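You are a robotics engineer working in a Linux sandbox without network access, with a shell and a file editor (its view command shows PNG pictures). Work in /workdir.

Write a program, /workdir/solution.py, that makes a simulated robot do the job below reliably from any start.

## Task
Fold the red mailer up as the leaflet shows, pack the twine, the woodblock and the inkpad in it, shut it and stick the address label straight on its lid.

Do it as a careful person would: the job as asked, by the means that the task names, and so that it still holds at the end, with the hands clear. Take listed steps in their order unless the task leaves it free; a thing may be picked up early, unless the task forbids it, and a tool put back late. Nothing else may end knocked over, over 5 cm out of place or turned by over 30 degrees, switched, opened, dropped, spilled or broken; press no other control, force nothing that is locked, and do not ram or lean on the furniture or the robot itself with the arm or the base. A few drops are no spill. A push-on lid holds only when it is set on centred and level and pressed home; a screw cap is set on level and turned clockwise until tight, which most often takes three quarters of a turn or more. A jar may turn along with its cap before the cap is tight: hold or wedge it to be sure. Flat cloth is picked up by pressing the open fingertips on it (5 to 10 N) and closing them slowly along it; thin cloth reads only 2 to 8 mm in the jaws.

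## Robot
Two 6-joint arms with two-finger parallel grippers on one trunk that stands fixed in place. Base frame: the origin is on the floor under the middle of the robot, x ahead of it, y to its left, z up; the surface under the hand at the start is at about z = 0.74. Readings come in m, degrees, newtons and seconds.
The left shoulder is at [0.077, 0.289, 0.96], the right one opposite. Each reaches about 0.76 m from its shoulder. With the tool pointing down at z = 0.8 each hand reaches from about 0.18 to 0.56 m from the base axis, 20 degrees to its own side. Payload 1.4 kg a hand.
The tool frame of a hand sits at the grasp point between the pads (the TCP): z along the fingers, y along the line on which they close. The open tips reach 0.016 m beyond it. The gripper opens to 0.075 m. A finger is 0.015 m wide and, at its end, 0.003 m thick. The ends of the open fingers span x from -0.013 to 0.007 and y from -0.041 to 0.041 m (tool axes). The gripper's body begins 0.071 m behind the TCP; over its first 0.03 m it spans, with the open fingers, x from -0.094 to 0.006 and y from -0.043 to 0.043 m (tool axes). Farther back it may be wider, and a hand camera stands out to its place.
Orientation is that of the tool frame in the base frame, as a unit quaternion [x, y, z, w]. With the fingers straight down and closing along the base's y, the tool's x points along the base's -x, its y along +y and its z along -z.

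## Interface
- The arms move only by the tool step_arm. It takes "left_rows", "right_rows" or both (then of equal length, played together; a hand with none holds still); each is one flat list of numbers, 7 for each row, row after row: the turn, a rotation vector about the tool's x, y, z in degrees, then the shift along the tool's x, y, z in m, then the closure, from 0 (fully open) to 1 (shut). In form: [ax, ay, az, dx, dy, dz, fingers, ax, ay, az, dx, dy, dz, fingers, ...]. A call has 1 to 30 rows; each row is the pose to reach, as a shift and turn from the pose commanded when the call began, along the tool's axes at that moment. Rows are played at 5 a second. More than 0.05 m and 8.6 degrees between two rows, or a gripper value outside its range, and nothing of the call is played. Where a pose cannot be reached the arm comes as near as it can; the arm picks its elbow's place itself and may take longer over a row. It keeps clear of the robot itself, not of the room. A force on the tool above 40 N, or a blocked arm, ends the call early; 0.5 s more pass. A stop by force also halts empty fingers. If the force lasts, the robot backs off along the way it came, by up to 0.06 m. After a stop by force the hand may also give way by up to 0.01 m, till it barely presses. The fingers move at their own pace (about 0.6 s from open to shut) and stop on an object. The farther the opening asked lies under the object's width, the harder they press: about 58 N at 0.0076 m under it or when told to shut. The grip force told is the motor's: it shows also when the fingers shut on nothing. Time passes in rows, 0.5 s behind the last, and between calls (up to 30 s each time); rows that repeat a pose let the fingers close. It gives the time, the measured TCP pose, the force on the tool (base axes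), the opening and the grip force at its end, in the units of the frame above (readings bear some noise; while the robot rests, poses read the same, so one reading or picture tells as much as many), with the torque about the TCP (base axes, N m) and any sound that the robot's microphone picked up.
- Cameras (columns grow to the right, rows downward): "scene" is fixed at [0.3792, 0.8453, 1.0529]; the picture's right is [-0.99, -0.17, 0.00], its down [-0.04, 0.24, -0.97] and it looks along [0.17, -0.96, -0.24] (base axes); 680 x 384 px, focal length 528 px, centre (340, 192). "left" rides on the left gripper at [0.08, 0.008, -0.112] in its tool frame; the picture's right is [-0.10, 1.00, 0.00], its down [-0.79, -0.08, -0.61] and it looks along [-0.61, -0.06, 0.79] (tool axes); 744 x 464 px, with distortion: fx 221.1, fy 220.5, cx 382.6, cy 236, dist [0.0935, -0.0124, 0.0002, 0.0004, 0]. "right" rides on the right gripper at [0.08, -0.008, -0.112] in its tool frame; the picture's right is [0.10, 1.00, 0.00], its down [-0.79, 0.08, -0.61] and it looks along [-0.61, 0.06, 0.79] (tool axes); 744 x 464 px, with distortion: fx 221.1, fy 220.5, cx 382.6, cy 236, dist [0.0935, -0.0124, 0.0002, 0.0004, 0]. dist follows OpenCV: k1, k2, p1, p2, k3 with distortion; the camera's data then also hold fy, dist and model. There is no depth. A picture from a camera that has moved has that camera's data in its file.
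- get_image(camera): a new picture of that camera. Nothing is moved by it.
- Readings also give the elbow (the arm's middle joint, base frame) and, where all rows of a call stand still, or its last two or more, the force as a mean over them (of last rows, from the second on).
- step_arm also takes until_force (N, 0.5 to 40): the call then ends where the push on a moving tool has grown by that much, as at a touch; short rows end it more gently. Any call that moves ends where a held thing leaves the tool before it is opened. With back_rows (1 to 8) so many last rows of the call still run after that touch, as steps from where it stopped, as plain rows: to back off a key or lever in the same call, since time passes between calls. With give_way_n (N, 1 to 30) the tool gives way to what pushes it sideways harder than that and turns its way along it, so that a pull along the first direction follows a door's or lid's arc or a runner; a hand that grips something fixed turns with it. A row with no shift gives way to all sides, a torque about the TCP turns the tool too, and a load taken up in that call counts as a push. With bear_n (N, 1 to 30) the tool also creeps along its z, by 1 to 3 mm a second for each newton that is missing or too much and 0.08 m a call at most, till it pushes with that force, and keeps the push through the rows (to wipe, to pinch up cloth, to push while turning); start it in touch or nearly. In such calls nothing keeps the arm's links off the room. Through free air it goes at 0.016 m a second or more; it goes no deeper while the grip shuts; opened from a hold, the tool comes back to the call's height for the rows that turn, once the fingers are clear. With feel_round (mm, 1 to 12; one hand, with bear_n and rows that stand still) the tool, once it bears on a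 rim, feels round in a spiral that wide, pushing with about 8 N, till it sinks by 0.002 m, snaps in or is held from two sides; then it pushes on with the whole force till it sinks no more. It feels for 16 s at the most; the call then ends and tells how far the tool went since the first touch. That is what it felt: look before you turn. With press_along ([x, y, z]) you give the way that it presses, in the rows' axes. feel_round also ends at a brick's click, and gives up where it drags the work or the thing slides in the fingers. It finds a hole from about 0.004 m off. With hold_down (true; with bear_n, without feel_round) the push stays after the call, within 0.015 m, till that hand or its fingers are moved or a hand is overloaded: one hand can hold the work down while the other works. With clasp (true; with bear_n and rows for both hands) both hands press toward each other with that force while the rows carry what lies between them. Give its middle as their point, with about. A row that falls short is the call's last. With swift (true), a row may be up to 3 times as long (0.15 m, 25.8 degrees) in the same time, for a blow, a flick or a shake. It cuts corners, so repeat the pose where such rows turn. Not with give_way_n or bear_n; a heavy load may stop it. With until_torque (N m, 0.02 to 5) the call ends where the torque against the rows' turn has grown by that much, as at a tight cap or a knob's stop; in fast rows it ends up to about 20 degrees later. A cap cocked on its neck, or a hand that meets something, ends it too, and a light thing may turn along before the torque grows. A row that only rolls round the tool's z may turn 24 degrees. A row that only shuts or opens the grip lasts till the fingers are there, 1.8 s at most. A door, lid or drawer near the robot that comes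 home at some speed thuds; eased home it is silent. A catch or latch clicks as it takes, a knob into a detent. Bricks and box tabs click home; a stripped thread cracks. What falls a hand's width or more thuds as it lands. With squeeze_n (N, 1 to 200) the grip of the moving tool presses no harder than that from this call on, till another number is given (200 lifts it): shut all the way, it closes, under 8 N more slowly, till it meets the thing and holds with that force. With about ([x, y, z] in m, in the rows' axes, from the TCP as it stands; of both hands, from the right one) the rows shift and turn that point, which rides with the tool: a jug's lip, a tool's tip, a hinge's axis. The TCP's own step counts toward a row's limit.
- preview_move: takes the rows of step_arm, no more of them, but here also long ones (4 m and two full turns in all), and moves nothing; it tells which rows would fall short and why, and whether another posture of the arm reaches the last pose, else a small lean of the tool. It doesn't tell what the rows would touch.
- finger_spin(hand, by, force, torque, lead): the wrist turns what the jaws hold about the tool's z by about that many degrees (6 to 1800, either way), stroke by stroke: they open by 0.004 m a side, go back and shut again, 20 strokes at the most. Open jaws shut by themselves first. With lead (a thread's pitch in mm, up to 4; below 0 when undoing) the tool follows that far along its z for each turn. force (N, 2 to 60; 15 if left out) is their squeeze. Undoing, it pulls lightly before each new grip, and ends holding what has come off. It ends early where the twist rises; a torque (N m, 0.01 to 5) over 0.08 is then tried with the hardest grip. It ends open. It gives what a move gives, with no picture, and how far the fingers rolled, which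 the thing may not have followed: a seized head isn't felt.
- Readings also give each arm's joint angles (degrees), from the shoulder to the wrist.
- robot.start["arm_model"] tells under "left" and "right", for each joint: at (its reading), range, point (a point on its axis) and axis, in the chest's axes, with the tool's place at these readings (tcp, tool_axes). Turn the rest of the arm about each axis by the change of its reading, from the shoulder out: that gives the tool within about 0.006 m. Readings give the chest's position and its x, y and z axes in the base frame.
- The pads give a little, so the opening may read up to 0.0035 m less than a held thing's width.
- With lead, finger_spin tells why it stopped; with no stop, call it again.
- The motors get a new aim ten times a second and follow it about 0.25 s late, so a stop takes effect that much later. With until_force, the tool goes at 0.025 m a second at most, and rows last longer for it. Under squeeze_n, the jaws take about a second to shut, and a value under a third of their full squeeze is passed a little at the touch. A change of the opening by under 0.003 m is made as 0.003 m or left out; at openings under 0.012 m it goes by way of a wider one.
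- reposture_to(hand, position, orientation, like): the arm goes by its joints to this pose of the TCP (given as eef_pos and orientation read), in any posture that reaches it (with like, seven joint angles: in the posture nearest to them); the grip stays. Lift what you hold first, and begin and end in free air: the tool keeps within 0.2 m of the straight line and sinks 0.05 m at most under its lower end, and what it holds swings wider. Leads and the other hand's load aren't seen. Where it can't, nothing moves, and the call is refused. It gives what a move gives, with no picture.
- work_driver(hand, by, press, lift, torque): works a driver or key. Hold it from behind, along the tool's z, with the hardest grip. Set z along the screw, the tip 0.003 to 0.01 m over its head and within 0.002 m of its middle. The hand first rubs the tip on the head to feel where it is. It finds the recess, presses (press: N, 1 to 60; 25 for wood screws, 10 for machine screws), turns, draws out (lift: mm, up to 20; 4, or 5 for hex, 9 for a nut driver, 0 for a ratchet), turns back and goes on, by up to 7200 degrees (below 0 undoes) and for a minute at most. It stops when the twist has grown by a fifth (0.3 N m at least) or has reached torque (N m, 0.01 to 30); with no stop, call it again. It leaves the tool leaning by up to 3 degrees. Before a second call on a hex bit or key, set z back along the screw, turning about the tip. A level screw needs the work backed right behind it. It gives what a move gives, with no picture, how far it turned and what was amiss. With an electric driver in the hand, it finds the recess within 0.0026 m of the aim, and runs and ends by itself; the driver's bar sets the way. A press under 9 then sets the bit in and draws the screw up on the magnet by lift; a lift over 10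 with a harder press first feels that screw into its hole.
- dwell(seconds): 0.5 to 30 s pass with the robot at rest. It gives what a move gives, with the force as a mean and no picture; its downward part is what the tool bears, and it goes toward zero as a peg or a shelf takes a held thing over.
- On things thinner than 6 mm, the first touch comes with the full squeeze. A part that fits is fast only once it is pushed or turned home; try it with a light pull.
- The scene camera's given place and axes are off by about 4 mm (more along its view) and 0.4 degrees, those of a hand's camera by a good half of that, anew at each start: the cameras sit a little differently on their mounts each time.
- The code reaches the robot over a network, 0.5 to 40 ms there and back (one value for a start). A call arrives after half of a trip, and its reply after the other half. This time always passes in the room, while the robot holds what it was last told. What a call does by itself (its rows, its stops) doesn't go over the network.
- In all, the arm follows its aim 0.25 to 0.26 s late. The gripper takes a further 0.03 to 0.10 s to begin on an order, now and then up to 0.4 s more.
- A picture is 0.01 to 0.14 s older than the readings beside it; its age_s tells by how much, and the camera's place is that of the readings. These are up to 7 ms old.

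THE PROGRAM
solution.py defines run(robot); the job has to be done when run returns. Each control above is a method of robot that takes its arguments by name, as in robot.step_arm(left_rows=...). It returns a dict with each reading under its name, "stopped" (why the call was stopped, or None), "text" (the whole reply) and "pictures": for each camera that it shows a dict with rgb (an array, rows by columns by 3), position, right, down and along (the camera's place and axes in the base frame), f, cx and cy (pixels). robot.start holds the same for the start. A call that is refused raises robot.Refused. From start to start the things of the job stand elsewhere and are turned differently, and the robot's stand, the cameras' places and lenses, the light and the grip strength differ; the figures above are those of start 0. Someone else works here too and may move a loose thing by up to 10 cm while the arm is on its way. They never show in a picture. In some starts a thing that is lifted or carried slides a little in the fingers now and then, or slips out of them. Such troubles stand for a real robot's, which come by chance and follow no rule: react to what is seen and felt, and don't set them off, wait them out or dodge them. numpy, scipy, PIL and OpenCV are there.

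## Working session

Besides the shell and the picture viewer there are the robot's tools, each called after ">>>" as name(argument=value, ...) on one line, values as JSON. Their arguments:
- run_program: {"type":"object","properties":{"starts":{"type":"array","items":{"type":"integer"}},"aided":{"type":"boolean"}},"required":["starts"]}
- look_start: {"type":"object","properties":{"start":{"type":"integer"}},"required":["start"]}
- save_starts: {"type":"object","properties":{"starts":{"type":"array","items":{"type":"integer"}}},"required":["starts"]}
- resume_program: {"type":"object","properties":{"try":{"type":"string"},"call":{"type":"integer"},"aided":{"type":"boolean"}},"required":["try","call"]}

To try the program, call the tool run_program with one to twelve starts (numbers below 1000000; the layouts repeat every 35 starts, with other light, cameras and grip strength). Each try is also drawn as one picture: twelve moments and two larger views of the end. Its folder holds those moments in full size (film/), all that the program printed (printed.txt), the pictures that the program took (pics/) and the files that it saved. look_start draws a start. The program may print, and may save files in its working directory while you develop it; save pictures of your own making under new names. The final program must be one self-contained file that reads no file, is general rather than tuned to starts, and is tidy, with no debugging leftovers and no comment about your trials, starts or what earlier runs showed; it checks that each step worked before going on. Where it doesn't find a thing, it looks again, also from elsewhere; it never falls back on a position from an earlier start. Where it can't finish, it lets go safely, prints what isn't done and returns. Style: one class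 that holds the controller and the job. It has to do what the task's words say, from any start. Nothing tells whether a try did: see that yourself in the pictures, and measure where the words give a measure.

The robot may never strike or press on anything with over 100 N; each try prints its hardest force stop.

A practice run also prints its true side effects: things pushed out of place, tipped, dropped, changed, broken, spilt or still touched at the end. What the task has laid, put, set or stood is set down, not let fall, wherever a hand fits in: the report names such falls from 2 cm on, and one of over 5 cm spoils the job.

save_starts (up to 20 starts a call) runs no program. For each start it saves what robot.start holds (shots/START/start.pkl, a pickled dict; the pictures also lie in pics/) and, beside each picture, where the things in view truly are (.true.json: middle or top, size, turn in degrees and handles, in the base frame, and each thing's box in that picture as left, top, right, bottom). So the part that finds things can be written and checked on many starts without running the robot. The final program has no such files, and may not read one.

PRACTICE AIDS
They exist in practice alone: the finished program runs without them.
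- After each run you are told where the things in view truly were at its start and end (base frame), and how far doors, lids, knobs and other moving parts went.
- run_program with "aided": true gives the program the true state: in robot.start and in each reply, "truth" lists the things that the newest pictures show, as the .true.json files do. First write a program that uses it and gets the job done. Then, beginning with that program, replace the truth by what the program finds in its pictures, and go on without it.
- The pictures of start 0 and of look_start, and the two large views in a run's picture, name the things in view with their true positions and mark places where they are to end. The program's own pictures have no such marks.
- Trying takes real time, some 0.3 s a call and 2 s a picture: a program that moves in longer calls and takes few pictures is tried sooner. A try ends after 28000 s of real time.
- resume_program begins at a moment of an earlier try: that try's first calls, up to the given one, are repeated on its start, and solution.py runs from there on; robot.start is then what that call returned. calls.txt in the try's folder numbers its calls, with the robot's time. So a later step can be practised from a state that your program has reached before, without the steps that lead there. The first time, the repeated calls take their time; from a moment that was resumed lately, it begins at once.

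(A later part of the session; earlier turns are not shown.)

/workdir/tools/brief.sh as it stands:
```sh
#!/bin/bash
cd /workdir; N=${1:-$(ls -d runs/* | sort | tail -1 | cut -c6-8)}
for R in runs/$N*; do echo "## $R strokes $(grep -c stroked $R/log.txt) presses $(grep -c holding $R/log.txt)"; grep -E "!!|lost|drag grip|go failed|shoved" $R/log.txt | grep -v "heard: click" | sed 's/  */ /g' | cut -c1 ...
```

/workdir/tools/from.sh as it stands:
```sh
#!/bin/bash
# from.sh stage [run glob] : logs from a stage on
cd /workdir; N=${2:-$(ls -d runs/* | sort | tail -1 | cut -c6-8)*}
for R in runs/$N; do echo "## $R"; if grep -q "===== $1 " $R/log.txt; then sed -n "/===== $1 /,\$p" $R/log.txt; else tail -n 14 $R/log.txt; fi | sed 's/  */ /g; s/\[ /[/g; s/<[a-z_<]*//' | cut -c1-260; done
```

>>> run_program(starts=[62,63,64,65,66,67,69,74,77,54], aided=true)

```text
start 62: the program ran to its end; ended at 455 s after 313 calls; force stops 0; side effects: kit box front is still touched; kit box right front ear is still touched; picture: runs/083_start62/film.png
truly, at the start (base frame, m): red mailer middle [0.377, 0.084, 0.741], turned -177.0 degrees; twine middle [0.582, 0.359, 0.749], turned -31.0 degrees; red mailer inside top [0.377, 0.08, 0.743], turned -177.0 degrees; woodblock middle [0.512, 0.267, 0.749], turned 25.0 degrees; inkpad middle [0.385, 0.372, 0.749], turned 90.0 degrees; address label middle [0.349, -0.31, 0.815], turned -83.0 degrees; red mailer right back ear middle [0.272, -0.006, 0.741], turned to 0.0 degrees (shut 90.0, open 0.0); red mailer right lid wing middle [0.288, -0.091, 0.741], turned to 0.0 degrees (shut 90.0, open 0.0); red mailer right outer wall middle [0.26, 0.078, 0.741], turned to -0.0 degrees (shut 90.0, open 0.0); red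 mailer front wall middle [0.373, 0.169, 0.741], turned to 0.0 degrees (shut 90.0, open 0.0); red mailer right wall top middle [0.227, 0.076, 0.741], turned to -0.0 degrees (shut 90.0, open 0.0); red mailer back wall middle [0.382, -0.002, 0.741], turned to -0.0 degrees (shut 90.0, open 0.0); red mailer right inner wall middle [0.196, 0.075, 0.741], turned to -0.0 degrees (shut 90.0, open 0.0); red mailer lid middle [0.386, -0.085, 0.741], turned to -0.0 degrees (shut 90.0, open 0.0); red mailer right front ear middle [0.263, 0.162, 0.741], turned to -0.0 degrees (shut 90.0, open 0.0); red mailer left front ear middle [0.482, 0.174, 0.741], turned to -0.0 degrees (shut 90.0, open 0.0)
truly, at the end (base frame, m): red mailer middle [0.446, 0.131, 0.742], turned -80.0 degrees; red mailer inside top [0.45, 0.131, 0.743], turned -80.0 degrees; inkpad middle [0.33, 0.407, 0.749], turned 90.0 degrees; address label middle [0.349, -0.31, 0.815], turned -83.0 degrees; red mailer right front ear middle [0.416, 0.015, 0.769], turned to 15.9 degrees (shut 90.0, open 0.0); red mailer left front ear middle [0.362, 0.225, 0.769], turned to -23.6 degrees (shut 90.0, open 0.0); red mailer front wall middle [0.39, 0.121, 0.77], turned to 90.1 degrees (shut 90.0, open 0.0); red mailer right outer wall middle [0.466, 0.015, 0.742], turned to 0.7 degrees (shut 90.0, open 0.0); red mailer right back ear middle [0.493, 0.049, 0.77], turned to 81.3 degrees (shut 90.0, open 0.0); red mailer right wall top middle [0.472, -0.017, 0.742], turned to 0.1 degrees (shut 90.0, open 0.0); red mailer left outer wall middle [0.425, 0.246, 0.742], turned to 0.6 degrees (shut 90.0, open 0.0); red mailer right inner wall middle [0.477, -0.048, 0.743], turned to 0.2 degrees (shut 90.0, open 0.0); red mailer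 back wall middle [0.502, 0.14, 0.771], turned to 89.2 degrees (shut 90.0, open 0.0); red mailer right lid wing middle [0.538, 0.047, 0.852], turned to -0.1 degrees (shut 90.0, open 0.0); red mailer left back ear middle [0.496, 0.248, 0.769], turned to -29.7 degrees (shut 90.0, open 0.0); red mailer left inner wall middle [0.414, 0.31, 0.743], turned to -0.0 degrees (shut 90.0, open 0.0)
truly, parts that move: red mailer right back ear turns from 90 (shut) to 0 (open) degrees: 0 at the start, -65.4 to 165.5 on the way, 81.3 at the end; red mailer right lid wing turns from 90 (shut) to 0 (open) degrees: 0 at the start, -1 to 0.4 on the way, -0.1 at the end; red mailer right outer wall turns from 90 (shut) to 0 (open) degrees: -0 at the start, -0 to 0.8 on the way, 0.7 at the end; red mailer front wall turns from 90 (shut) to 0 (open) degrees: 0 at the start, 0 to 155.7 on the way, 90.1 at the end; red mailer right wall top turns from 90 (shut) to 0 (open) degrees: -0 at the start, -0.3 to 0.1 on the way, 0.1 at the end; red mailer back wall turns from 90 (shut) to 0 (open) degrees: -0 at the start, -0.1 to 159 on the way, 89.2 at the end; red mailer right inner wall turns from 90 (shut) to 0 (open) degrees: -0 at the start, -0 to 0.3 on the way, 0.2 at the end; red mailer lid turns from 90 (shut) to 0 (open) degrees: -0 at the start, -46.5 to 9.9 on the way, -19.6 at the end

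start 63: the program ran to its end; ended at 796 s after 501 calls; force stops 0; side effects: none; picture: runs/083_start63/film.png
truly, at the start (base frame, m): red mailer middle [0.441, -0.16, 0.741], turned -82.0 degrees; twine middle [0.634, 0.035, 0.749], turned 131.0 degrees; red mailer inside top [0.445, -0.159, 0.743], turned -82.0 degrees; woodblock middle [0.477, 0.134, 0.749], turned 166.0 degrees; inkpad middle [0.361, 0.178, 0.749], turned -108.0 degrees; address label middle [0.54, -0.388, 0.815], turned -119.0 degrees; red mailer front wall middle [0.357, -0.172, 0.741], turned to 0.0 degrees (shut 90.0, open 0.0); red mailer right front ear middle [0.374, -0.28, 0.741], turned to -0.0 degrees (shut 90.0, open 0.0); red mailer left front ear middle [0.342, -0.063, 0.741], turned to -0.0 degrees (shut 90.0, open 0.0); red mailer right outer wall middle [0.458, -0.276, 0.741], turned to -0.0 degrees (shut 90.0, open 0.0); red mailer right wall top middle [0.463, -0.308, 0.741], turned to 0.0 degrees (shut 90.0, open 0.0); red mailer left outer wall middle [0.424, -0.043, 0.741], turned to -0.0 degrees (shut 90.0, open 0.0); red mailer right inner wall middle [0.468, -0.339, 0.741], turned to 0.0 degrees (shut 90.0, open 0.0); red mailer back wall middle [0.526, -0.147, 0.741], turned to -0.0 degrees (shut 90.0, open 0.0); red mailer left wall top middle [0.42, -0.011, 0.741], turned to 0.0 degrees (shut 90.0, open 0.0); red mailer right back ear middle [0.541, -0.256, 0.741], turned to 0.0 degrees (shut 90.0, open 0.0)
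truly, at the end (base frame, m): red mailer middle [0.436, 0.003, 0.741], turned -68.0 degrees; address label middle [0.446, -0.015, 0.799], turned -68.0 degrees; red mailer left wall top middle [0.404, 0.082, 0.8], turned to 84.6 degrees (shut 90.0, open 0.0); red mailer left outer wall middle [0.402, 0.085, 0.771], turned to 89.5 degrees (shut 90.0, open 0.0); red mailer left inner wall middle [0.405, 0.078, 0.772], turned to 94.6 degrees (shut 90.0, open 0.0); label feeder middle [0.578, -0.41, 0.777], turned -119.0 degrees; red mailer right wall top middle [0.468, -0.076, 0.8], turned to 79.0 degrees (shut 90.0, open 0.0); red mailer right outer wall middle [0.47, -0.079, 0.771], turned to 89.6 degrees (shut 90.0, open 0.0); red mailer front wall middle [0.383, -0.019, 0.77], turned to 89.4 degrees (shut 90.0, open 0.0); red mailer lid middle [0.437, 0.003, 0.797], turned to 91.5 degrees (shut 90.0, open 0.0)
truly, parts that move: red mailer front wall turns from 90 (shut) to 0 (open) degrees: 0 at the start, 0 to 150.5 on the way, 89.4 at the end; red mailer right front ear turns from 90 (shut) to 0 (open) degrees: -0 at the start, -33.9 to 162 on the way, 89.5 at the end; red mailer left front ear turns from 90 (shut) to 0 (open) degrees: -0 at the start, -33.9 to 167.7 on the way, 89.7 at the end; red mailer right outer wall turns from 90 (shut) to 0 (open) degrees: -0 at the start, -0 to 90.4 on the way, 89.6 at the end; red mailer right wall top turns from 90 (shut) to 0 (open) degrees: 0 at the start, 0 to 90.2 on the way, 79 at the end; red mailer left outer wall turns from 90 (shut) to 0 (open) degrees: -0 at the start, -0.1 to 90.5 on the way, 89.5 at the end; red mailer right inner wall turns from 90 (shut) to 0 (open) degrees: 0 at the start, 0 to 111.7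 on the way, 100.2 at the end; red mailer back wall turns from 90 (shut) to 0 (open) degrees: -0 at the start, -0.1 to 151 on the way, 90.9 at the end

start 64: the program ran to its end; ended at 780 s after 489 calls; force stops 0; side effects: none; picture: runs/083_start64/film.png
truly, at the start (base frame, m): red mailer middle [0.411, 0.034, 0.741], turned -65.0 degrees; twine middle [0.315, 0.319, 0.749], turned -155.0 degrees; red mailer inside top [0.414, 0.036, 0.743], turned -65.0 degrees; woodblock middle [0.558, 0.348, 0.749], turned -114.0 degrees; inkpad middle [0.402, 0.289, 0.749], turned -105.0 degrees; address label middle [0.397, -0.34, 0.815], turned -68.0 degrees; red mailer front wall middle [0.333, -0.002, 0.741], turned to 0.0 degrees (shut 90.0, open 0.0); red mailer left inner wall middle [0.334, 0.199, 0.741], turned to 0.0 degrees (shut 90.0, open 0.0); red mailer left wall top middle [0.347, 0.17, 0.741], turned to 0.0 degrees (shut 90.0, open 0.0); red mailer right front ear middle [0.381, -0.101, 0.741], turned to -0.0 degrees (shut 90.0, open 0.0); red mailer left front ear middle [0.288, 0.098, 0.741], turned to -0.0 degrees (shut 90.0, open 0.0); red mailer left outer wall middle [0.361, 0.141, 0.741], turned to -0.0 degrees (shut 90.0, open 0.0); red mailer left back ear middle [0.441, 0.169, 0.741], turned to 0.0 degrees (shut 90.0, open 0.0); red mailer right outer wall middle [0.46, -0.072, 0.741], turned to -0.0 degrees (shut 90.0, open 0.0); red mailer right wall top middle [0.474, -0.102, 0.741], turned to 0.0 degrees (shut 90.0, open 0.0); red mailer left lid wing middle [0.524, 0.195, 0.741], turned to 0.0 degrees (shut 90.0, open 0.0)
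truly, at the end (base frame, m): address label middle [0.444, -0.012, 0.799], turned -51.0 degrees; label feeder middle [0.437, -0.324, 0.777], turned -68.0 degrees; red mailer left wall top middle [0.382, 0.068, 0.8], turned to 84.4 degrees (shut 90.0, open 0.0); red mailer left outer wall middle [0.38, 0.071, 0.771], turned to 89.5 degrees (shut 90.0, open 0.0); folded red t-shirt middle [0.445, -0.595, 0.771], turned -89.0 degrees; red mailer left inner wall middle [0.384, 0.065, 0.772], turned to 94.9 degrees (shut 90.0, open 0.0); folded red t-shirt middle [0.455, -0.591, 0.75], turned -91.0 degrees; red mailer front wall middle [0.39, -0.034, 0.77], turned to 89.4 degrees (shut 90.0, open 0.0); red mailer right wall top middle [0.487, -0.066, 0.8], turned to 83.8 degrees (shut 90.0, open 0.0); red mailer right outer wall middle [0.489, -0.068, 0.771], turned to 89.5 degrees (shut 90.0, open 0.0); red mailer lid middle [0.435, 0.002, 0.797], turned to 91.5 degrees (shut 90.0, open 0.0)
truly, parts that move: red mailer front wall turns from 90 (shut) to 0 (open) degrees: 0 at the start, 0 to 154.1 on the way, 89.4 at the end; red mailer left inner wall turns from 90 (shut) to 0 (open) degrees: 0 at the start, 0 to 108.9 on the way, 94.9 at the end; red mailer left wall top turns from 90 (shut) to 0 (open) degrees: 0 at the start, 0 to 99.1 on the way, 84.4 at the end; red mailer right front ear turns from 90 (shut) to 0 (open) degrees: -0 at the start, -48 to 163.3 on the way, 89.5 at the end; red mailer left front ear turns from 90 (shut) to 0 (open) degrees: -0 at the start, -48 to 162.9 on the way, 89.5 at the end; red mailer left outer wall turns from 90 (shut) to 0 (open) degrees: -0 at the start, -0 to 90.5 on the way, 89.5 at the end; red mailer left back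 ear turns from 90 (shut) to 0 (open) degrees: 0 at the start, -63.6 to 172 on the way, 89.5 at the end; red mailer right outer wall turns from 90 (shut) to 0 (open) degrees: -0 at the start, -0 to 90.4 on the way, 89.5 at the end

start 65: the program ran to its end; ended at 766 s after 491 calls; force stops 0; side effects: none; picture: runs/083_start65/film.png
truly, at the start (base frame, m): red mailer middle [0.467, -0.101, 0.741], turned 160.0 degrees; twine middle [0.611, 0.224, 0.749], turned -46.0 degrees; red mailer inside top [0.466, -0.105, 0.743], turned 160.0 degrees; woodblock middle [0.297, 0.094, 0.749], turned -105.0 degrees; inkpad middle [0.461, 0.079, 0.749], turned -75.0 degrees; address label middle [0.597, -0.316, 0.815], turned -93.0 degrees; red mailer right back ear middle [0.335, -0.143, 0.741], turned to 0.0 degrees (shut 90.0, open 0.0); red mailer right lid wing middle [0.317, -0.228, 0.741], turned to 0.0 degrees (shut 90.0, open 0.0); red mailer back wall middle [0.438, -0.182, 0.741], turned to -0.0 degrees (shut 90.0, open 0.0); red mailer lid middle [0.409, -0.261, 0.741], turned to -0.0 degrees (shut 90.0, open 0.0); red mailer right outer wall middle [0.357, -0.061, 0.741], turned to -0.0 degrees (shut 90.0, open 0.0); red mailer right wall top middle [0.327, -0.05, 0.741], turned to 0.0 degrees (shut 90.0, open 0.0); red mailer right inner wall middle [0.297, -0.039, 0.741], turned to 0.0 degrees (shut 90.0, open 0.0); red mailer tuck flap middle [0.382, -0.336, 0.741], turned to -0.0 degrees (shut 90.0, open 0.0); red mailer left lid wing middle [0.501, -0.295, 0.741], turned to 0.0 degrees (shut 90.0, open 0.0); red mailer left back ear middle [0.542, -0.218, 0.741], turned to 0.0 degrees (shut 90.0, open 0.0)
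truly, at the end (base frame, m): address label middle [0.447, -0.009, 0.8], turned -51.0 degrees; red mailer left wall top middle [0.381, 0.067, 0.8], turned to 84.2 degrees (shut 90.0, open 0.0); red mailer left outer wall middle [0.379, 0.069, 0.771], turned to 89.5 degrees (shut 90.0, open 0.0); red mailer left inner wall middle [0.384, 0.064, 0.772], turned to 95.0 degrees (shut 90.0, open 0.0); red mailer front wall middle [0.391, -0.035, 0.77], turned to 89.4 degrees (shut 90.0, open 0.0); red mailer right wall top middle [0.488, -0.066, 0.8], turned to 78.0 degrees (shut 90.0, open 0.0); red mailer right outer wall middle [0.49, -0.068, 0.771], turned to 89.6 degrees (shut 90.0, open 0.0); label feeder middle [0.64, -0.319, 0.777], turned -93.0 degrees; red mailer lid middle [0.435, 0.001, 0.797], turned to 91.5 degrees (shut 90.0, open 0.0); folded red t-shirt middle [0.445, -0.695, 0.771], turned -89.0 degrees; folded red t-shirt middle [0.455, -0.691, 0.75], turned -91.0 degrees
truly, parts that move: red mailer right back ear turns from 90 (shut) to 0 (open) degrees: 0 at the start, -35.4 to 159.3 on the way, 89.5 at the end; red mailer right lid wing turns from 90 (shut) to 0 (open) degrees: 0 at the start, -0.6 to 172 on the way, 102.1 at the end; red mailer back wall turns from 90 (shut) to 0 (open) degrees: -0 at the start, -0.1 to 150.6 on the way, 90.9 at the end; red mailer lid turns from 90 (shut) to 0 (open) degrees: -0 at the start, -34 to 91.5 on the way, 91.5 at the end; red mailer right outer wall turns from 90 (shut) to 0 (open) degrees: -0 at the start, -0 to 90.4 on the way, 89.6 at the end; red mailer right wall top turns from 90 (shut) to 0 (open) degrees: 0 at the start, -0.1 to 84.5 on the way, 78 at the end; red mailer right inner wall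 turns from 90 (shut) to 0 (open) degrees: 0 at the start, 0 to 111 on the way, 101.2 at the end; red mailer tuck flap turns from 90 (shut) to 0 (open) degrees: -0 at the start, -20.8 to 116 on the way, 88 at the end

start 66: the program ran to its end; ended at 820 s after 520 calls; force stops 0; side effects: none; picture: runs/083_start66/film.png
truly, at the start (base frame, m): red mailer middle [0.368, -0.043, 0.741], turned -108.0 degrees; twine middle [0.278, 0.303, 0.749], turned 108.0 degrees; red mailer inside top [0.371, -0.044, 0.743], turned -108.0 degrees; woodblock middle [0.547, 0.119, 0.749], turned 161.0 degrees; inkpad middle [0.644, 0.29, 0.749], turned -36.0 degrees; address label middle [0.449, -0.355, 0.815], turned -50.0 degrees; red mailer right outer wall middle [0.331, -0.154, 0.741], turned to -0.0 degrees (shut 90.0, open 0.0); red mailer right front ear middle [0.253, -0.121, 0.741], turned to -0.0 degrees (shut 90.0, open 0.0); red mailer right wall top middle [0.321, -0.185, 0.741], turned to 0.0 degrees (shut 90.0, open 0.0); red mailer front wall middle [0.287, -0.016, 0.741], turned to 0.0 degrees (shut 90.0, open 0.0); red mailer right inner wall middle [0.311, -0.215, 0.741], turned to 0.0 degrees (shut 90.0, open 0.0); red mailer right back ear middle [0.413, -0.173, 0.741], turned to 0.0 degrees (shut 90.0, open 0.0); red mailer back wall middle [0.449, -0.069, 0.741], turned to -0.0 degrees (shut 90.0, open 0.0); red mailer left front ear middle [0.322, 0.088, 0.741], turned to -0.0 degrees (shut 90.0, open 0.0); red mailer left outer wall middle [0.404, 0.069, 0.741], turned to -0.0 degrees (shut 90.0, open 0.0); red mailer right lid wing middle [0.499, -0.189, 0.741], turned to 0.0 degrees (shut 90.0, open 0.0)
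truly, at the end (base frame, m): address label middle [0.441, -0.017, 0.799], turned -47.0 degrees; label feeder middle [0.482, -0.327, 0.777], turned -50.0 degrees; folded red t-shirt middle [0.395, -0.595, 0.771], turned -89.0 degrees; red mailer left wall top middle [0.374, 0.064, 0.8], turned to 86.1 degrees (shut 90.0, open 0.0); folded red t-shirt middle [0.405, -0.591, 0.75], turned -91.0 degrees; red mailer left outer wall middle [0.372, 0.067, 0.771], turned to 89.5 degrees (shut 90.0, open 0.0); red mailer left inner wall middle [0.377, 0.061, 0.771], turned to 93.2 degrees (shut 90.0, open 0.0); red mailer front wall middle [0.389, -0.037, 0.77], turned to 89.4 degrees (shut 90.0, open 0.0); red mailer right wall top middle [0.489, -0.062, 0.8], turned to 84.3 degrees (shut 90.0, open 0.0); red mailer right outer wall middle [0.491, -0.065, 0.771], turned to 89.5 degrees (shut 90.0, open 0.0); red mailer lid middle [0.432, 0.001, 0.797], turned to 91.5 degrees (shut 90.0, open 0.0)
truly, parts that move: red mailer right outer wall turns from 90 (shut) to 0 (open) degrees: -0 at the start, -0 to 90.4 on the way, 89.5 at the end; red mailer right front ear turns from 90 (shut) to 0 (open) degrees: -0 at the start, -58.7 to 164.1 on the way, 89.6 at the end; red mailer right wall top turns from 90 (shut) to 0 (open) degrees: 0 at the start, 0 to 99.4 on the way, 84.3 at the end; red mailer front wall turns from 90 (shut) to 0 (open) degrees: 0 at the start, 0 to 157.1 on the way, 89.4 at the end; red mailer right inner wall turns from 90 (shut) to 0 (open) degrees: 0 at the start, -0.1 to 104.9 on the way, 95 at the end; red mailer right back ear turns from 90 (shut) to 0 (open) degrees: 0 at the start, -62.1 to 169.6 on the way, 89.5 at the end; red mailer back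 wall turns from 90 (shut) to 0 (open) degrees: -0 at the start, -0.1 to 157.9 on the way, 90.9 at the end; red mailer left front ear turns from 90 (shut) to 0 (open) degrees: -0 at the start, -58.7 to 163.2 on the way, 89.5 at the end

start 67: the program ran to its end; ended at 774 s after 499 calls; force stops 1, the hardest at 40 N; side effects: none; picture: runs/083_start67/film.png
truly, at the start (base frame, m): red mailer middle [0.439, -0.083, 0.741], turned -82.0 degrees; twine middle [0.584, 0.236, 0.749], turned -139.0 degrees; red mailer inside top [0.442, -0.083, 0.743], turned -82.0 degrees; woodblock middle [0.378, 0.231, 0.749], turned 100.0 degrees; inkpad middle [0.5, 0.163, 0.749], turned -128.0 degrees; address label middle [0.561, -0.473, 0.815], turned -79.0 degrees; red mailer right front ear middle [0.371, -0.204, 0.741], turned to -0.0 degrees (shut 90.0, open 0.0); red mailer left front ear middle [0.339, 0.013, 0.741], turned to -0.0 degrees (shut 90.0, open 0.0); red mailer left inner wall middle [0.412, 0.097, 0.741], turned to 0.0 degrees (shut 90.0, open 0.0); red mailer left wall top middle [0.417, 0.065, 0.741], turned to 0.0 degrees (shut 90.0, open 0.0); red mailer front wall middle [0.354, -0.096, 0.741], turned to 0.0 degrees (shut 90.0, open 0.0); red mailer right outer wall middle [0.456, -0.199, 0.741], turned to -0.0 degrees (shut 90.0, open 0.0); red mailer left outer wall middle [0.421, 0.033, 0.741], turned to -0.0 degrees (shut 90.0, open 0.0); red mailer right wall top middle [0.46, -0.231, 0.741], turned to 0.0 degrees (shut 90.0, open 0.0); red mailer right inner wall middle [0.465, -0.263, 0.741], turned to 0.0 degrees (shut 90.0, open 0.0); red mailer right back ear middle [0.538, -0.18, 0.741], turned to 0.0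 degrees (shut 90.0, open 0.0)
truly, at the end (base frame, m): address label middle [0.445, -0.005, 0.799], turned -48.0 degrees; red mailer left wall top middle [0.376, 0.069, 0.8], turned to 85.5 degrees (shut 90.0, open 0.0); red mailer left outer wall middle [0.374, 0.071, 0.771], turned to 89.5 degrees (shut 90.0, open 0.0); red mailer left inner wall middle [0.378, 0.066, 0.772], turned to 93.7 degrees (shut 90.0, open 0.0); red mailer front wall middle [0.391, -0.033, 0.77], turned to 89.4 degrees (shut 90.0, open 0.0); label feeder middle [0.604, -0.465, 0.777], turned -79.0 degrees; red mailer right wall top middle [0.49, -0.058, 0.8], turned to 79.2 degrees (shut 90.0, open 0.0); red mailer right outer wall middle [0.492, -0.06, 0.771], turned to 89.6 degrees (shut 90.0, open 0.0); red mailer right inner wall middle [0.487, -0.055, 0.772], turned to 99.9 degrees (shut 90.0, open 0.0); red mailer back wall middle [0.475, 0.043, 0.771], turned to 90.9 degrees (shut 90.0, open 0.0); red mailer lid middle [0.433, 0.006, 0.797], turned to 91.5 degrees (shut 90.0, open 0.0); folded red t-shirt middle [0.445, -0.695, 0.771], turned -89.0 degrees; folded red t-shirt middle [0.455, -0.691, 0.75], turned -91.0 degrees
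truly, parts that move: red mailer right front ear turns from 90 (shut) to 0 (open) degrees: -0 at the start, -31.6 to 168.5 on the way, 89.6 at the end; red mailer left front ear turns from 90 (shut) to 0 (open) degrees: -0 at the start, -12.2 to 168.9 on the way, 89.6 at the end; red mailer left inner wall turns from 90 (shut) to 0 (open) degrees: 0 at the start, -0.1 to 110.9 on the way, 93.7 at the end; red mailer left wall top turns from 90 (shut) to 0 (open) degrees: 0 at the start, 0 to 99 on the way, 85.5 at the end; red mailer front wall turns from 90 (shut) to 0 (open) degrees: 0 at the start, 0 to 149.8 on the way, 89.4 at the end; red mailer right outer wall turns from 90 (shut) to 0 (open) degrees: -0 at the start, -0 to 90.5 on the way, 89.6 at the end; red mailer left outer wall turns from 90 (shut) to 0 (open) degrees: -0 at the start, -0 to 90.6 on the way, 89.5 at the end; red mailer right wall top turns from 90 (shut) to 0 (open) degrees: 0 at the start, 0 to 89.3 on the way, 79.2 at the end

start 69: the program ran to its end; ended at 796 s after 497 calls; force stops 0; side effects: none; picture: runs/083_start69/film.png
truly, at the start (base frame, m): red mailer middle [0.516, -0.219, 0.741], turned -36.0 degrees; twine middle [0.466, 0.079, 0.749], turned -114.0 degrees; red mailer inside top [0.518, -0.216, 0.743], turned -36.0 degrees; woodblock middle [0.345, 0.054, 0.749], turned 92.0 degrees; inkpad middle [0.404, 0.145, 0.749], turned -178.0 degrees; address label middle [0.316, -0.516, 0.815], turned -77.0 degrees; red mailer left front ear middle [0.377, -0.223, 0.741], turned to -0.0 degrees (shut 90.0, open 0.0); red mailer front wall middle [0.466, -0.288, 0.741], turned to 0.0 degrees (shut 90.0, open 0.0); red mailer left outer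 wall middle [0.42, -0.15, 0.741], turned to -0.0 degrees (shut 90.0, open 0.0); red mailer left wall top middle [0.394, -0.131, 0.741], turned to 0.0 degrees (shut 90.0, open 0.0); red mailer left inner wall middle [0.368, -0.113, 0.741], turned to 0.0 degrees (shut 90.0, open 0.0); label feeder middle [0.358, -0.506, 0.777], turned -77.0 degrees; red mailer left back ear middle [0.476, -0.086, 0.741], turned to 0.0 degrees (shut 90.0, open 0.0); red mailer right front ear middle [0.555, -0.351, 0.741], turned to -0.0 degrees (shut 90.0, open 0.0); red mailer back wall middle [0.566, -0.149, 0.741], turned to -0.0 degrees (shut 90.0, open 0.0); red mailer right outer wall middle [0.611, -0.288, 0.741], turned to -0.0 degrees (shut 90.0, open 0.0)
truly, at the end (base frame, m): address label middle [0.441, -0.023, 0.799], turned -82.0 degrees; label feeder middle [0.357, -0.506, 0.777], turned -77.0 degrees; red mailer left wall top middle [0.426, 0.083, 0.8], turned to 84.4 degrees (shut 90.0, open 0.0); red mailer right wall top middle [0.455, -0.085, 0.8], turned to 84.4 degrees (shut 90.0, open 0.0); red mailer left outer wall middle [0.425, 0.086, 0.771], turned to 89.5 degrees (shut 90.0, open 0.0); red mailer left inner wall middle [0.427, 0.079, 0.772], turned to 94.8 degrees (shut 90.0, open 0.0); red mailer right outer wall middle [0.455, -0.088, 0.771], turned to 89.5 degrees (shut 90.0, open 0.0); red mailer front wall middle [0.384, -0.01, 0.77], turned to 89.4 degrees (shut 90.0, open 0.0); red mailer lid middle [0.441, -0.001, 0.797], turned to 91.5 degrees (shut 90.0, open 0.0)
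truly, parts that move: red mailer left front ear turns from 90 (shut) to 0 (open) degrees: -0 at the start, -46.7 to 166.8 on the way, 89.5 at the end; red mailer front wall turns from 90 (shut) to 0 (open) degrees: 0 at the start, 0 to 153.5 on the way, 89.4 at the end; red mailer left outer wall turns from 90 (shut) to 0 (open) degrees: -0 at the start, -0 to 90.5 on the way, 89.5 at the end; red mailer left wall top turns from 90 (shut) to 0 (open) degrees: 0 at the start, 0 to 98.9 on the way, 84.4 at the end; red mailer left inner wall turns from 90 (shut) to 0 (open) degrees: 0 at the start, 0 to 111.4 on the way, 94.8 at the end; red mailer left back ear turns from 90 (shut) to 0 (open) degrees: 0 at the start, -17.5 to 172 on the way, 89.5 at the end; red mailer right front ear turns from 90 (shut) to 0 (open) degrees: -0 at the start, -46.7 to 157.7 on the way, 89.5 at the end; red mailer back wall turns from 90 (shut) to 0 (open) degrees: -0 at the start, -0.1 to 152 on the way, 90.9 at the end

start 74: the program ran to its end; ended at 835 s after 519 calls; force stops 0; side effects: none; picture: runs/083_start74/film.png
truly, at the start (base frame, m): red mailer middle [0.32, -0.044, 0.741], turned -14.0 degrees; twine middle [0.479, 0.328, 0.749], turned -108.0 degrees; red mailer inside top [0.321, -0.04, 0.743], turned -14.0 degrees; woodblock middle [0.35, 0.345, 0.749], turned -159.0 degrees; inkpad middle [0.571, 0.112, 0.749], turned -79.0 degrees; address label middle [0.246, -0.385, 0.815], turned -96.0 degrees; red mailer front wall middle [0.299, -0.126, 0.741], turned to 0.0 degrees (shut 90.0, open 0.0); red mailer right front ear middle [0.406, -0.153, 0.741], turned to -0.0 degrees (shut 90.0, open 0.0); red mailer left lid wing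 middle [0.268, 0.146, 0.741], turned to 0.0 degrees (shut 90.0, open 0.0); red mailer left front ear middle [0.193, -0.098, 0.741], turned to -0.0 degrees (shut 90.0, open 0.0); red mailer right outer wall middle [0.434, -0.073, 0.741], turned to -0.0 degrees (shut 90.0, open 0.0); red mailer left outer wall middle [0.207, -0.014, 0.741], turned to -0.0 degrees (shut 90.0, open 0.0); red mailer back wall middle [0.342, 0.039, 0.741], turned to -0.0 degrees (shut 90.0, open 0.0); red mailer lid middle [0.363, 0.12, 0.741], turned to -0.0 degrees (shut 90.0, open 0.0); red mailer tuck flap middle [0.383, 0.198, 0.741], turned to -0.0 degrees (shut 90.0, open 0.0); red mailer right wall top middle [0.465, -0.081, 0.741], turned to 0.0 degrees (shut 90.0, open 0.0)
truly, at the end (base frame, m): address label middle [0.454, -0.008, 0.799], turned -50.0 degrees; label feeder middle [0.285, -0.385, 0.777], turned -99.0 degrees; folded red t-shirt middle [0.345, -0.595, 0.771], turned -89.0 degrees; red mailer left wall top middle [0.385, 0.073, 0.8], turned to 85.8 degrees (shut 90.0, open 0.0); red mailer left outer wall middle [0.383, 0.076, 0.771], turned to 89.5 degrees (shut 90.0, open 0.0); red mailer left inner wall middle [0.387, 0.071, 0.771], turned to 93.4 degrees (shut 90.0, open 0.0); red mailer front wall middle [0.394, -0.028, 0.77], turned to 89.4 degrees (shut 90.0, open 0.0); red mailer right wall top middle [0.492, -0.059, 0.8], turned to 79.5 degrees (shut 90.0, open 0.0); red mailer right outer wall middle [0.494, -0.061, 0.771], turned to 89.6 degrees (shut 90.0, open 0.0); red mailer lid middle [0.439, 0.008, 0.797], turned to 91.5 degrees (shut 90.0, open 0.0)
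truly, parts that move: red mailer front wall turns from 90 (shut) to 0 (open) degrees: 0 at the start, 0 to 150.3 on the way, 89.4 at the end; red mailer right front ear turns from 90 (shut) to 0 (open) degrees: -0 at the start, -33.1 to 162.2 on the way, 89.5 at the end; red mailer left lid wing turns from 90 (shut) to 0 (open) degrees: 0 at the start, 0 to 172 on the way, 103.3 at the end; red mailer left front ear turns from 90 (shut) to 0 (open) degrees: -0 at the start, -33.1 to 160.8 on the way, 89.5 at the end; red mailer right outer wall turns from 90 (shut) to 0 (open) degrees: -0 at the start, -0 to 90.4 on the way, 89.6 at the end; red mailer left outer wall turns from 90 (shut) to 0 (open) degrees: -0 at the start, -0 to 90.4 on the way, 89.5 at the end; red mailer back wall turns from 90 (shut) to 0 (open) degrees: -0 at the start, -0.1 to 150.2 on the way, 90.9 at the end; red mailer lid turns from 90 (shut) to 0 (open) degrees: -0 at the start, -33.4 to 91.5 on the way, 91.5 at the end

start 77: the program ran to its end; ended at 719 s after 450 calls; force stops 0; side effects: none; picture: runs/083_start77/film.png
truly, at the start (base frame, m): red mailer middle [0.518, -0.199, 0.741], turned 38.0 degrees; twine middle [0.707, 0.09, 0.749], turned -27.0 degrees; red mailer inside top [0.516, -0.196, 0.743], turned 38.0 degrees; woodblock middle [0.548, 0.237, 0.749], turned 62.0 degrees; inkpad middle [0.65, 0.207, 0.749], turned 66.0 degrees; address label middle [0.68, -0.42, 0.815], turned -129.0 degrees; red mailer left inner wall middle [0.375, -0.312, 0.741], turned to 0.0 degrees (shut 90.0, open 0.0); red mailer left wall top middle [0.4, -0.292, 0.741], turned to 0.0 degrees (shut 90.0, open 0.0); red mailer left outer wall middle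 [0.426, -0.272, 0.741], turned to -0.0 degrees (shut 90.0, open 0.0); red mailer left front ear middle [0.484, -0.333, 0.741], turned to -0.0 degrees (shut 90.0, open 0.0); red mailer left back ear middle [0.38, -0.201, 0.741], turned to 0.0 degrees (shut 90.0, open 0.0); folded red t-shirt middle [0.545, -0.694, 0.771], turned -89.0 degrees
truly, at the end (base frame, m): address label middle [0.48, -0.033, 0.799], turned -89.0 degrees; red mailer right wall top middle [0.479, -0.097, 0.8], turned to 82.3 degrees (shut 90.0, open 0.0); red mailer left wall top middle [0.471, 0.073, 0.8], turned to 86.3 degrees (shut 90.0, open 0.0); red mailer right outer wall middle [0.479, -0.1, 0.771], turned to 89.6 degrees (shut 90.0, open 0.0); red mailer left outer wall middle [0.471, 0.077, 0.771], turned to 89.5 degrees (shut 90.0, open 0.0); red mailer right inner wall middle [0.479, -0.093, 0.772], turned to 96.9 degrees (shut 90.0, open 0.0); red mailer front wall middle [0.418, -0.014, 0.77], turned to 89.4 degrees (shut 90.0, open 0.0); red mailer lid middle [0.476, -0.012, 0.797], turned to 91.5 degrees (shut 90.0, open 0.0)
truly, parts that move: red mailer left inner wall turns from 90 (shut) to 0 (open) degrees: 0 at the start, 0 to 104 on the way, 93 at the end; red mailer left wall top turns from 90 (shut) to 0 (open) degrees: 0 at the start, 0 to 99 on the way, 86.3 at the end; red mailer left outer wall turns from 90 (shut) to 0 (open) degrees: -0 at the start, -0 to 90.4 on the way, 89.5 at the end; red mailer left front ear turns from 90 (shut) to 0 (open) degrees: -0 at the start, -12.7 to 161 on the way, 89.5 at the end; red mailer left back ear turns from 90 (shut) to 0 (open) degrees: 0 at the start, -15.1 to 172 on the way, 89.5 at the end; red mailer tuck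 flap turns from 90 (shut) to 0 (open) degrees: -0 at the start, -18.8 to 116 on the way, 88 at the end; red mailer left lid wing turns from 90 (shut) to 0 (open) degrees: 0 at the start, 0 to 172 on the way, 103.3 at the end; red mailer back wall turns from 90 (shut) to 0 (open) degrees: -0 at the start, -0.1 to 151.1 on the way, 90.9 at the end

start 54: the program ran to its end; ended at 720 s after 466 calls; force stops 0; side effects: none; picture: runs/083_start54/film.png
truly, at the start (base frame, m): red mailer middle [0.275, -0.028, 0.741], turned -83.0 degrees; twine middle [0.472, 0.225, 0.749], turned 43.0 degrees; red mailer inside top [0.279, -0.027, 0.743], turned -83.0 degrees; woodblock middle [0.217, 0.259, 0.749], turned 157.0 degrees; inkpad middle [0.586, 0.168, 0.749], turned 124.0 degrees; address label middle [0.444, -0.318, 0.815], turned -82.0 degrees; red mailer front wall middle [0.19, -0.039, 0.741], turned to 0.0 degrees (shut 90.0, open 0.0); red mailer right outer wall middle [0.289, -0.145, 0.741], turned to -0.0 degrees (shut 90.0, open 0.0); red mailer left back ear middle [0.345, 0.091, 0.741], turned to 0.0 degrees (shut 90.0, open 0.0); red mailer back wall middle [0.36, -0.017, 0.741], turned to -0.0 degrees (shut 90.0, open 0.0); red mailer left inner wall middle [0.252, 0.152, 0.741], turned to 0.0 degrees (shut 90.0, open 0.0); red mailer right front ear middle [0.205, -0.147, 0.741], turned to -0.0 degrees (shut 90.0, open 0.0); red mailer left wall top middle [0.256, 0.121, 0.741], turned to 0.0 degrees (shut 90.0, open 0.0); red mailer right wall top middle [0.294, -0.177, 0.741], turned to 0.0 degrees (shut 90.0, open 0.0); red mailer right back ear middle [0.372, -0.127, 0.741], turned to 0.0 degrees (shut 90.0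, open 0.0); red mailer left lid wing middle [0.432, 0.091, 0.741], turned to 0.0 degrees (shut 90.0, open 0.0)
truly, at the end (base frame, m): red mailer middle [0.438, -0.008, 0.741], turned -92.0 degrees; address label middle [0.444, -0.318, 0.815], turned -82.0 degrees; red mailer lid middle [0.439, -0.008, 0.797], turned to 91.3 degrees (shut 90.0, open 0.0); red mailer right wall top middle [0.435, -0.093, 0.8], turned to 80.5 degrees (shut 90.0, open 0.0); red mailer front wall middle [0.381, -0.006, 0.77], turned to 89.3 degrees (shut 90.0, open 0.0); red mailer tuck flap middle [0.384, -0.006, 0.769], turned to 88.2 degrees (shut 90.0, open 0.0); red mailer right lid wing middle [0.436, -0.08, 0.776], turned to 101.9 degrees (shut 90.0, open 0.0); red mailer right front ear middle [0.403, -0.092, 0.769], turned to 89.5 degrees (shut 90.0, open 0.0); red mailer right inner wall middle [0.435, -0.089, 0.772], turned to 98.7 degrees (shut 90.0, open 0.0); red mailer right outer wall middle [0.435, -0.096, 0.771], turned to 89.6 degrees (shut 90.0, open 0.0); red mailer left wall top middle [0.441, 0.077, 0.8], turned to 85.4 degrees (shut 90.0, open 0.0); red mailer back wall middle [0.494, -0.01, 0.771], turned to 91.1 degrees (shut 90.0, open 0.0); red mailer left inner wall middle [0.441, 0.074, 0.772], turned to 93.9 degrees (shut 90.0, open 0.0); red mailer left outer wall middle [0.441, 0.081, 0.771], turned to 89.5 degrees (shut 90.0, open 0.0); label feeder middle [0.486, -0.312, 0.777], turned -82.0 degrees; leaflet middle [0.759, -0.119, 0.873], turned -108.0 degrees
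truly, parts that move: red mailer front wall turns from 90 (shut) to 0 (open) degrees: 0 at the start, 0 to 151.4 on the way, 89.3 at the end; red mailer right outer wall turns from 90 (shut) to 0 (open) degrees: -0 at the start, -0 to 90.4 on the way, 89.6 at the end; red mailer left back ear turns from 90 (shut) to 0 (open) degrees: 0 at the start, -34.9 to 172 on the way, 89.5 at the end; red mailer back wall turns from 90 (shut) to 0 (open) degrees: -0 at the start, -0.1 to 150.5 on the way, 91.1 at the end; red mailer left inner wall turns from 90 (shut) to 0 (open) degrees: 0 at the start, 0 to 102.9 on the way, 93.9 at the end; red mailer right front ear turns from 90 (shut) to 0 (open) degrees: -0 at the start, -37.6 to 163.3 on the way, 89.5 at the end; red mailer left wall top turns from 90 (shut) to 0 (open) degrees: 0 at the start, 0 to 99 on the way, 85.4 at the end; red mailer right wall top turns from 90 (shut) to 0 (open) degrees: 0 at the start, 0 to 92.1 on the way, 80.5 at the end
```

```bash
cd /workdir; bash tools/brief.sh
```

```text
## runs/083_start54 strokes 3 presses 2
[462] lost: back 89 |box [420 0 -105 0] |l [-316 40 54] F[-0 1 1] g75.0/0
[515] drag grip: |l [-197 -268 15] F[-0 1 5] g20.3/4
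[720] EXC Trouble('the lid would not stay shut') ['experiment: j.seated=bool(j.seated); j.chain()', 'tuck_in: raise Trouble("the lid would not stay shut")']
[720] END real 1165: front 89 back 91 lid 91 tuck 88 Ltop 85 Linner 94 Rtop 80 Rinner 99 Rwing 102  rel twi [20 26 12] 151 t0 woo [-30 -4 12] -89 t0 ink [23 -24 12] -91 t0 add [310 17 75] 10 t0

## runs/083_start62 strokes 10 presses 3
[455] EXC Trouble('the tabs of the right wall would not click home') ['fold_right: self.fold_side(RIGHT, ([-50, -56.5, 23], 0, 27))', 'fold_side: self.seat(hand)', 'seat: raise Trouble(f"the tabs of the {hand} wall would not click ']
[455] END real 773: front 90 back 89 Lfe -24 Lbe -30 Rfe 16 Rbe 81  rel twi [-201 174 9] 49 t0 woo [-253 98 9] 50 t0 ink [-292 -66 9] 170 t0 add [417 -172 75] -3 t0

## runs/083_start63 strokes 4 presses 2
[796] END real 1224: front 89 back 91 lid 92 tuck 88 Ltop 85 Linner 95 Lwing 103 Rtop 79 Rinner 100 Rwing 102  rel twi [21 24 12] -129 t0 woo [-30 -5 12] -90 t0 ink [19 -35 12] -23 t0 add [20 3 59] 0 t2

## runs/083_start64 strokes 2 presses 2
[780] END real 1226: front 89 back 91 lid 92 tuck 88 Ltop 84 Linner 95 Lwing 103 Rtop 84 Rinner 96 Rwing 102  rel twi [17 28 12] -138 t0 woo [-32 -0 12] -91 t0 ink [22 -20 12] 1 t0 add [16 -1 59] 1 t2

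## runs/083_start65 strokes 2 presses 2
[766] END real 1188: front 89 back 91 lid 92 tuck 88 Ltop 84 Linner 95 Lwing 103 Rtop 78 Rinner 101 Rwing 102  rel twi [20 25 12] 63 t0 woo [-31 -0 12] 89 t0 ink [23 -27 12] 88 t0 add [15 3 60] 0 t2

## runs/083_start66 strokes 2 presses 2
[820] END real 1233: front 89 back 91 lid 92 tuck 88 Ltop 86 Linner 93 Lwing 103 Rtop 84 Rinner 95 Rwing 102  rel twi [61 56 12] -101 t0 woo [0 11 12] -133 t0 ink [19 -48 12] 45 t0 add [20 -5 59] 1 t2

## runs/083_start67 strokes 2 presses 2
 !![206] stopped in row 1 (right hand): the force on the tool passed its limit at 40 N ; pry<raise_back<chain<e
[774] END real 1190: front 89 back 91 lid 92 tuck 88 Ltop 86 Linner 94 Lwing 103 Rtop 79 Rinner 100 Rwing 102  rel twi [58 51 12] -55 t0 woo [0 50 12] -116 t0 ink [39 7 12] -118 t0 add [15 2 59] 0 t2

## runs/083_start69 strokes 2 presses 2
[796] END real 1238: front 89 back 91 lid 92 tuck 88 Ltop 84 Linner 95 Lwing 103 Rtop 84 Rinner 95 Rwing 102  rel twi [19 29 12] 26 t0 woo [-31 -3 12] -92 t0 ink [30 -27 12] -16 t0 add [22 -3 59] -2 t2

## runs/083_start74 strokes 3 presses 2
 !![684] stopped in row 25 (right hand): the arm was blocked (hand on something outside); shove_feeder<stick_lab
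[685] shoved [-4 -4 -4] [-3.2, 0.9, 1.7]
 !![698] stopped in row 25 (right hand): the arm was blocked (hand on something outside); shove_feeder<stick_lab
[700] shoved [-1 -3 -5] [-1.0, 0.1, 0.0]
[713] shoved [-1 22 -8] [-20.7, 2.6, 9.5]
[820] shoved [-0 -4 -22] [16.3, -2.9, 0.6]
[834] END real 1234: front 89 back 91 lid 92 tuck 88 Ltop 86 Linner 93 Lwing 103 Rtop 80 Rinner 100 Rwing 102  rel twi [20 25 12] 3 t0 woo [-32 -1 12] -93 t0 ink [22 -25 12] -91 t0 add [21 2 59] 1 t2

## runs/083_start77 strokes 2 presses 2
[719] END real 1137: front 89 lid 92 tuck 88 Ltop 86 Linner 93 Lwing 103 Rtop 82 Rinner 97 Rwing 102  rel twi [19 19 12] 82 t0 woo [-30 -6 12] 89 t0 ink [22 -30 12] 178 t0 add [21 4 59] -2 t2
```

```bash
cd /workdir && bash tools/from.sh 11 083_start54 | cut -c1-260 | head -80
```

```text
## runs/083_start54
[653] ===== 11 shut the lid real 1080
[653] grip [-60 -2 69] [-1 2 2]
[658] over: lid 55 tuck 116 |box [438 -11 -92 0] |l [-60 1 93] F[-1 5 4] g4.1/53 |r [2 -28 86] F[3 -6 1] g0.0/40
[660] tuck: tuck 108 |l [-61 3 93] F[0 2 2] g4.1/54 |r [1 -34 85] F[3 -5 3] g0.0/40
[661] lower: lid 64 tuck 106 |l [-62 -1 84] F[-2 2 5] g4.1/53 |r [0 -38 71] F[1 -2 1] g0.0/41
[662] lower: lid 70 tuck 103 |l [-62 -4 77] F[-0 2 3] g4.1/53 |r [-3 -40 63] F[1 -2 1] g0.0/41
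[663] lower: lid 75 |box [440 -8 -92 0] |l [-62 -5 71] F[-1 2 1] g4.1/54 |r [-2 -39 55] F[3 -3 5] g0.0/41
[664] off: back 91 tuck 102 
[674] wall: |l [-59 -14 71] F[-0 3 2] g4.1/53 |r [87 -12 57] F[4 0 21] g0.0/41
[676] out: Lwing 103 |l [-115 -37 80] F[1 0 -3] g12.0/0 |r [87 -12 57] F[3 -1 19] g0.0/41
[678] look#151 tuck_in err [-0 -1 -0] Lwing 171/103
[687] pressed: lid 91 tuck 88 |r [21 -35 57] F[-0 1 4] g0.0/40
[688] look#153 tuck_in err [-1 -2 -0] lid 81/91
[704] pressed: |r [23 -40 56] F[1 -1 6] g0.0/41
[706] look#155 tuck_in err [-2 -2 0] lid 80/91
[716] pressed: |r [23 -39 55] F[2 -0 9] g0.0/41
[718] look#157 tuck_in err [-2 -2 0] lid 80/91
[720] EXC Trouble('the lid would not stay shut') ['experiment: j.seated=bool(j.seated); j.chain()', 'tuck_in: raise Trouble("the lid would not stay shut")']
[720] END real 1165: front 89 back 91 lid 91 tuck 88 Louter 90 Ltop 85 Linner 94 Rfe 90 Rbe 90 Router 90 Rtop 80 Rinner 99 Rwing 102 
 rel twi [20 26 12] 151 t0 woo [-30 -4 12] -89 t0 ink [23 -24 12] -91 t0 add [310 17 75] 10 t0
```

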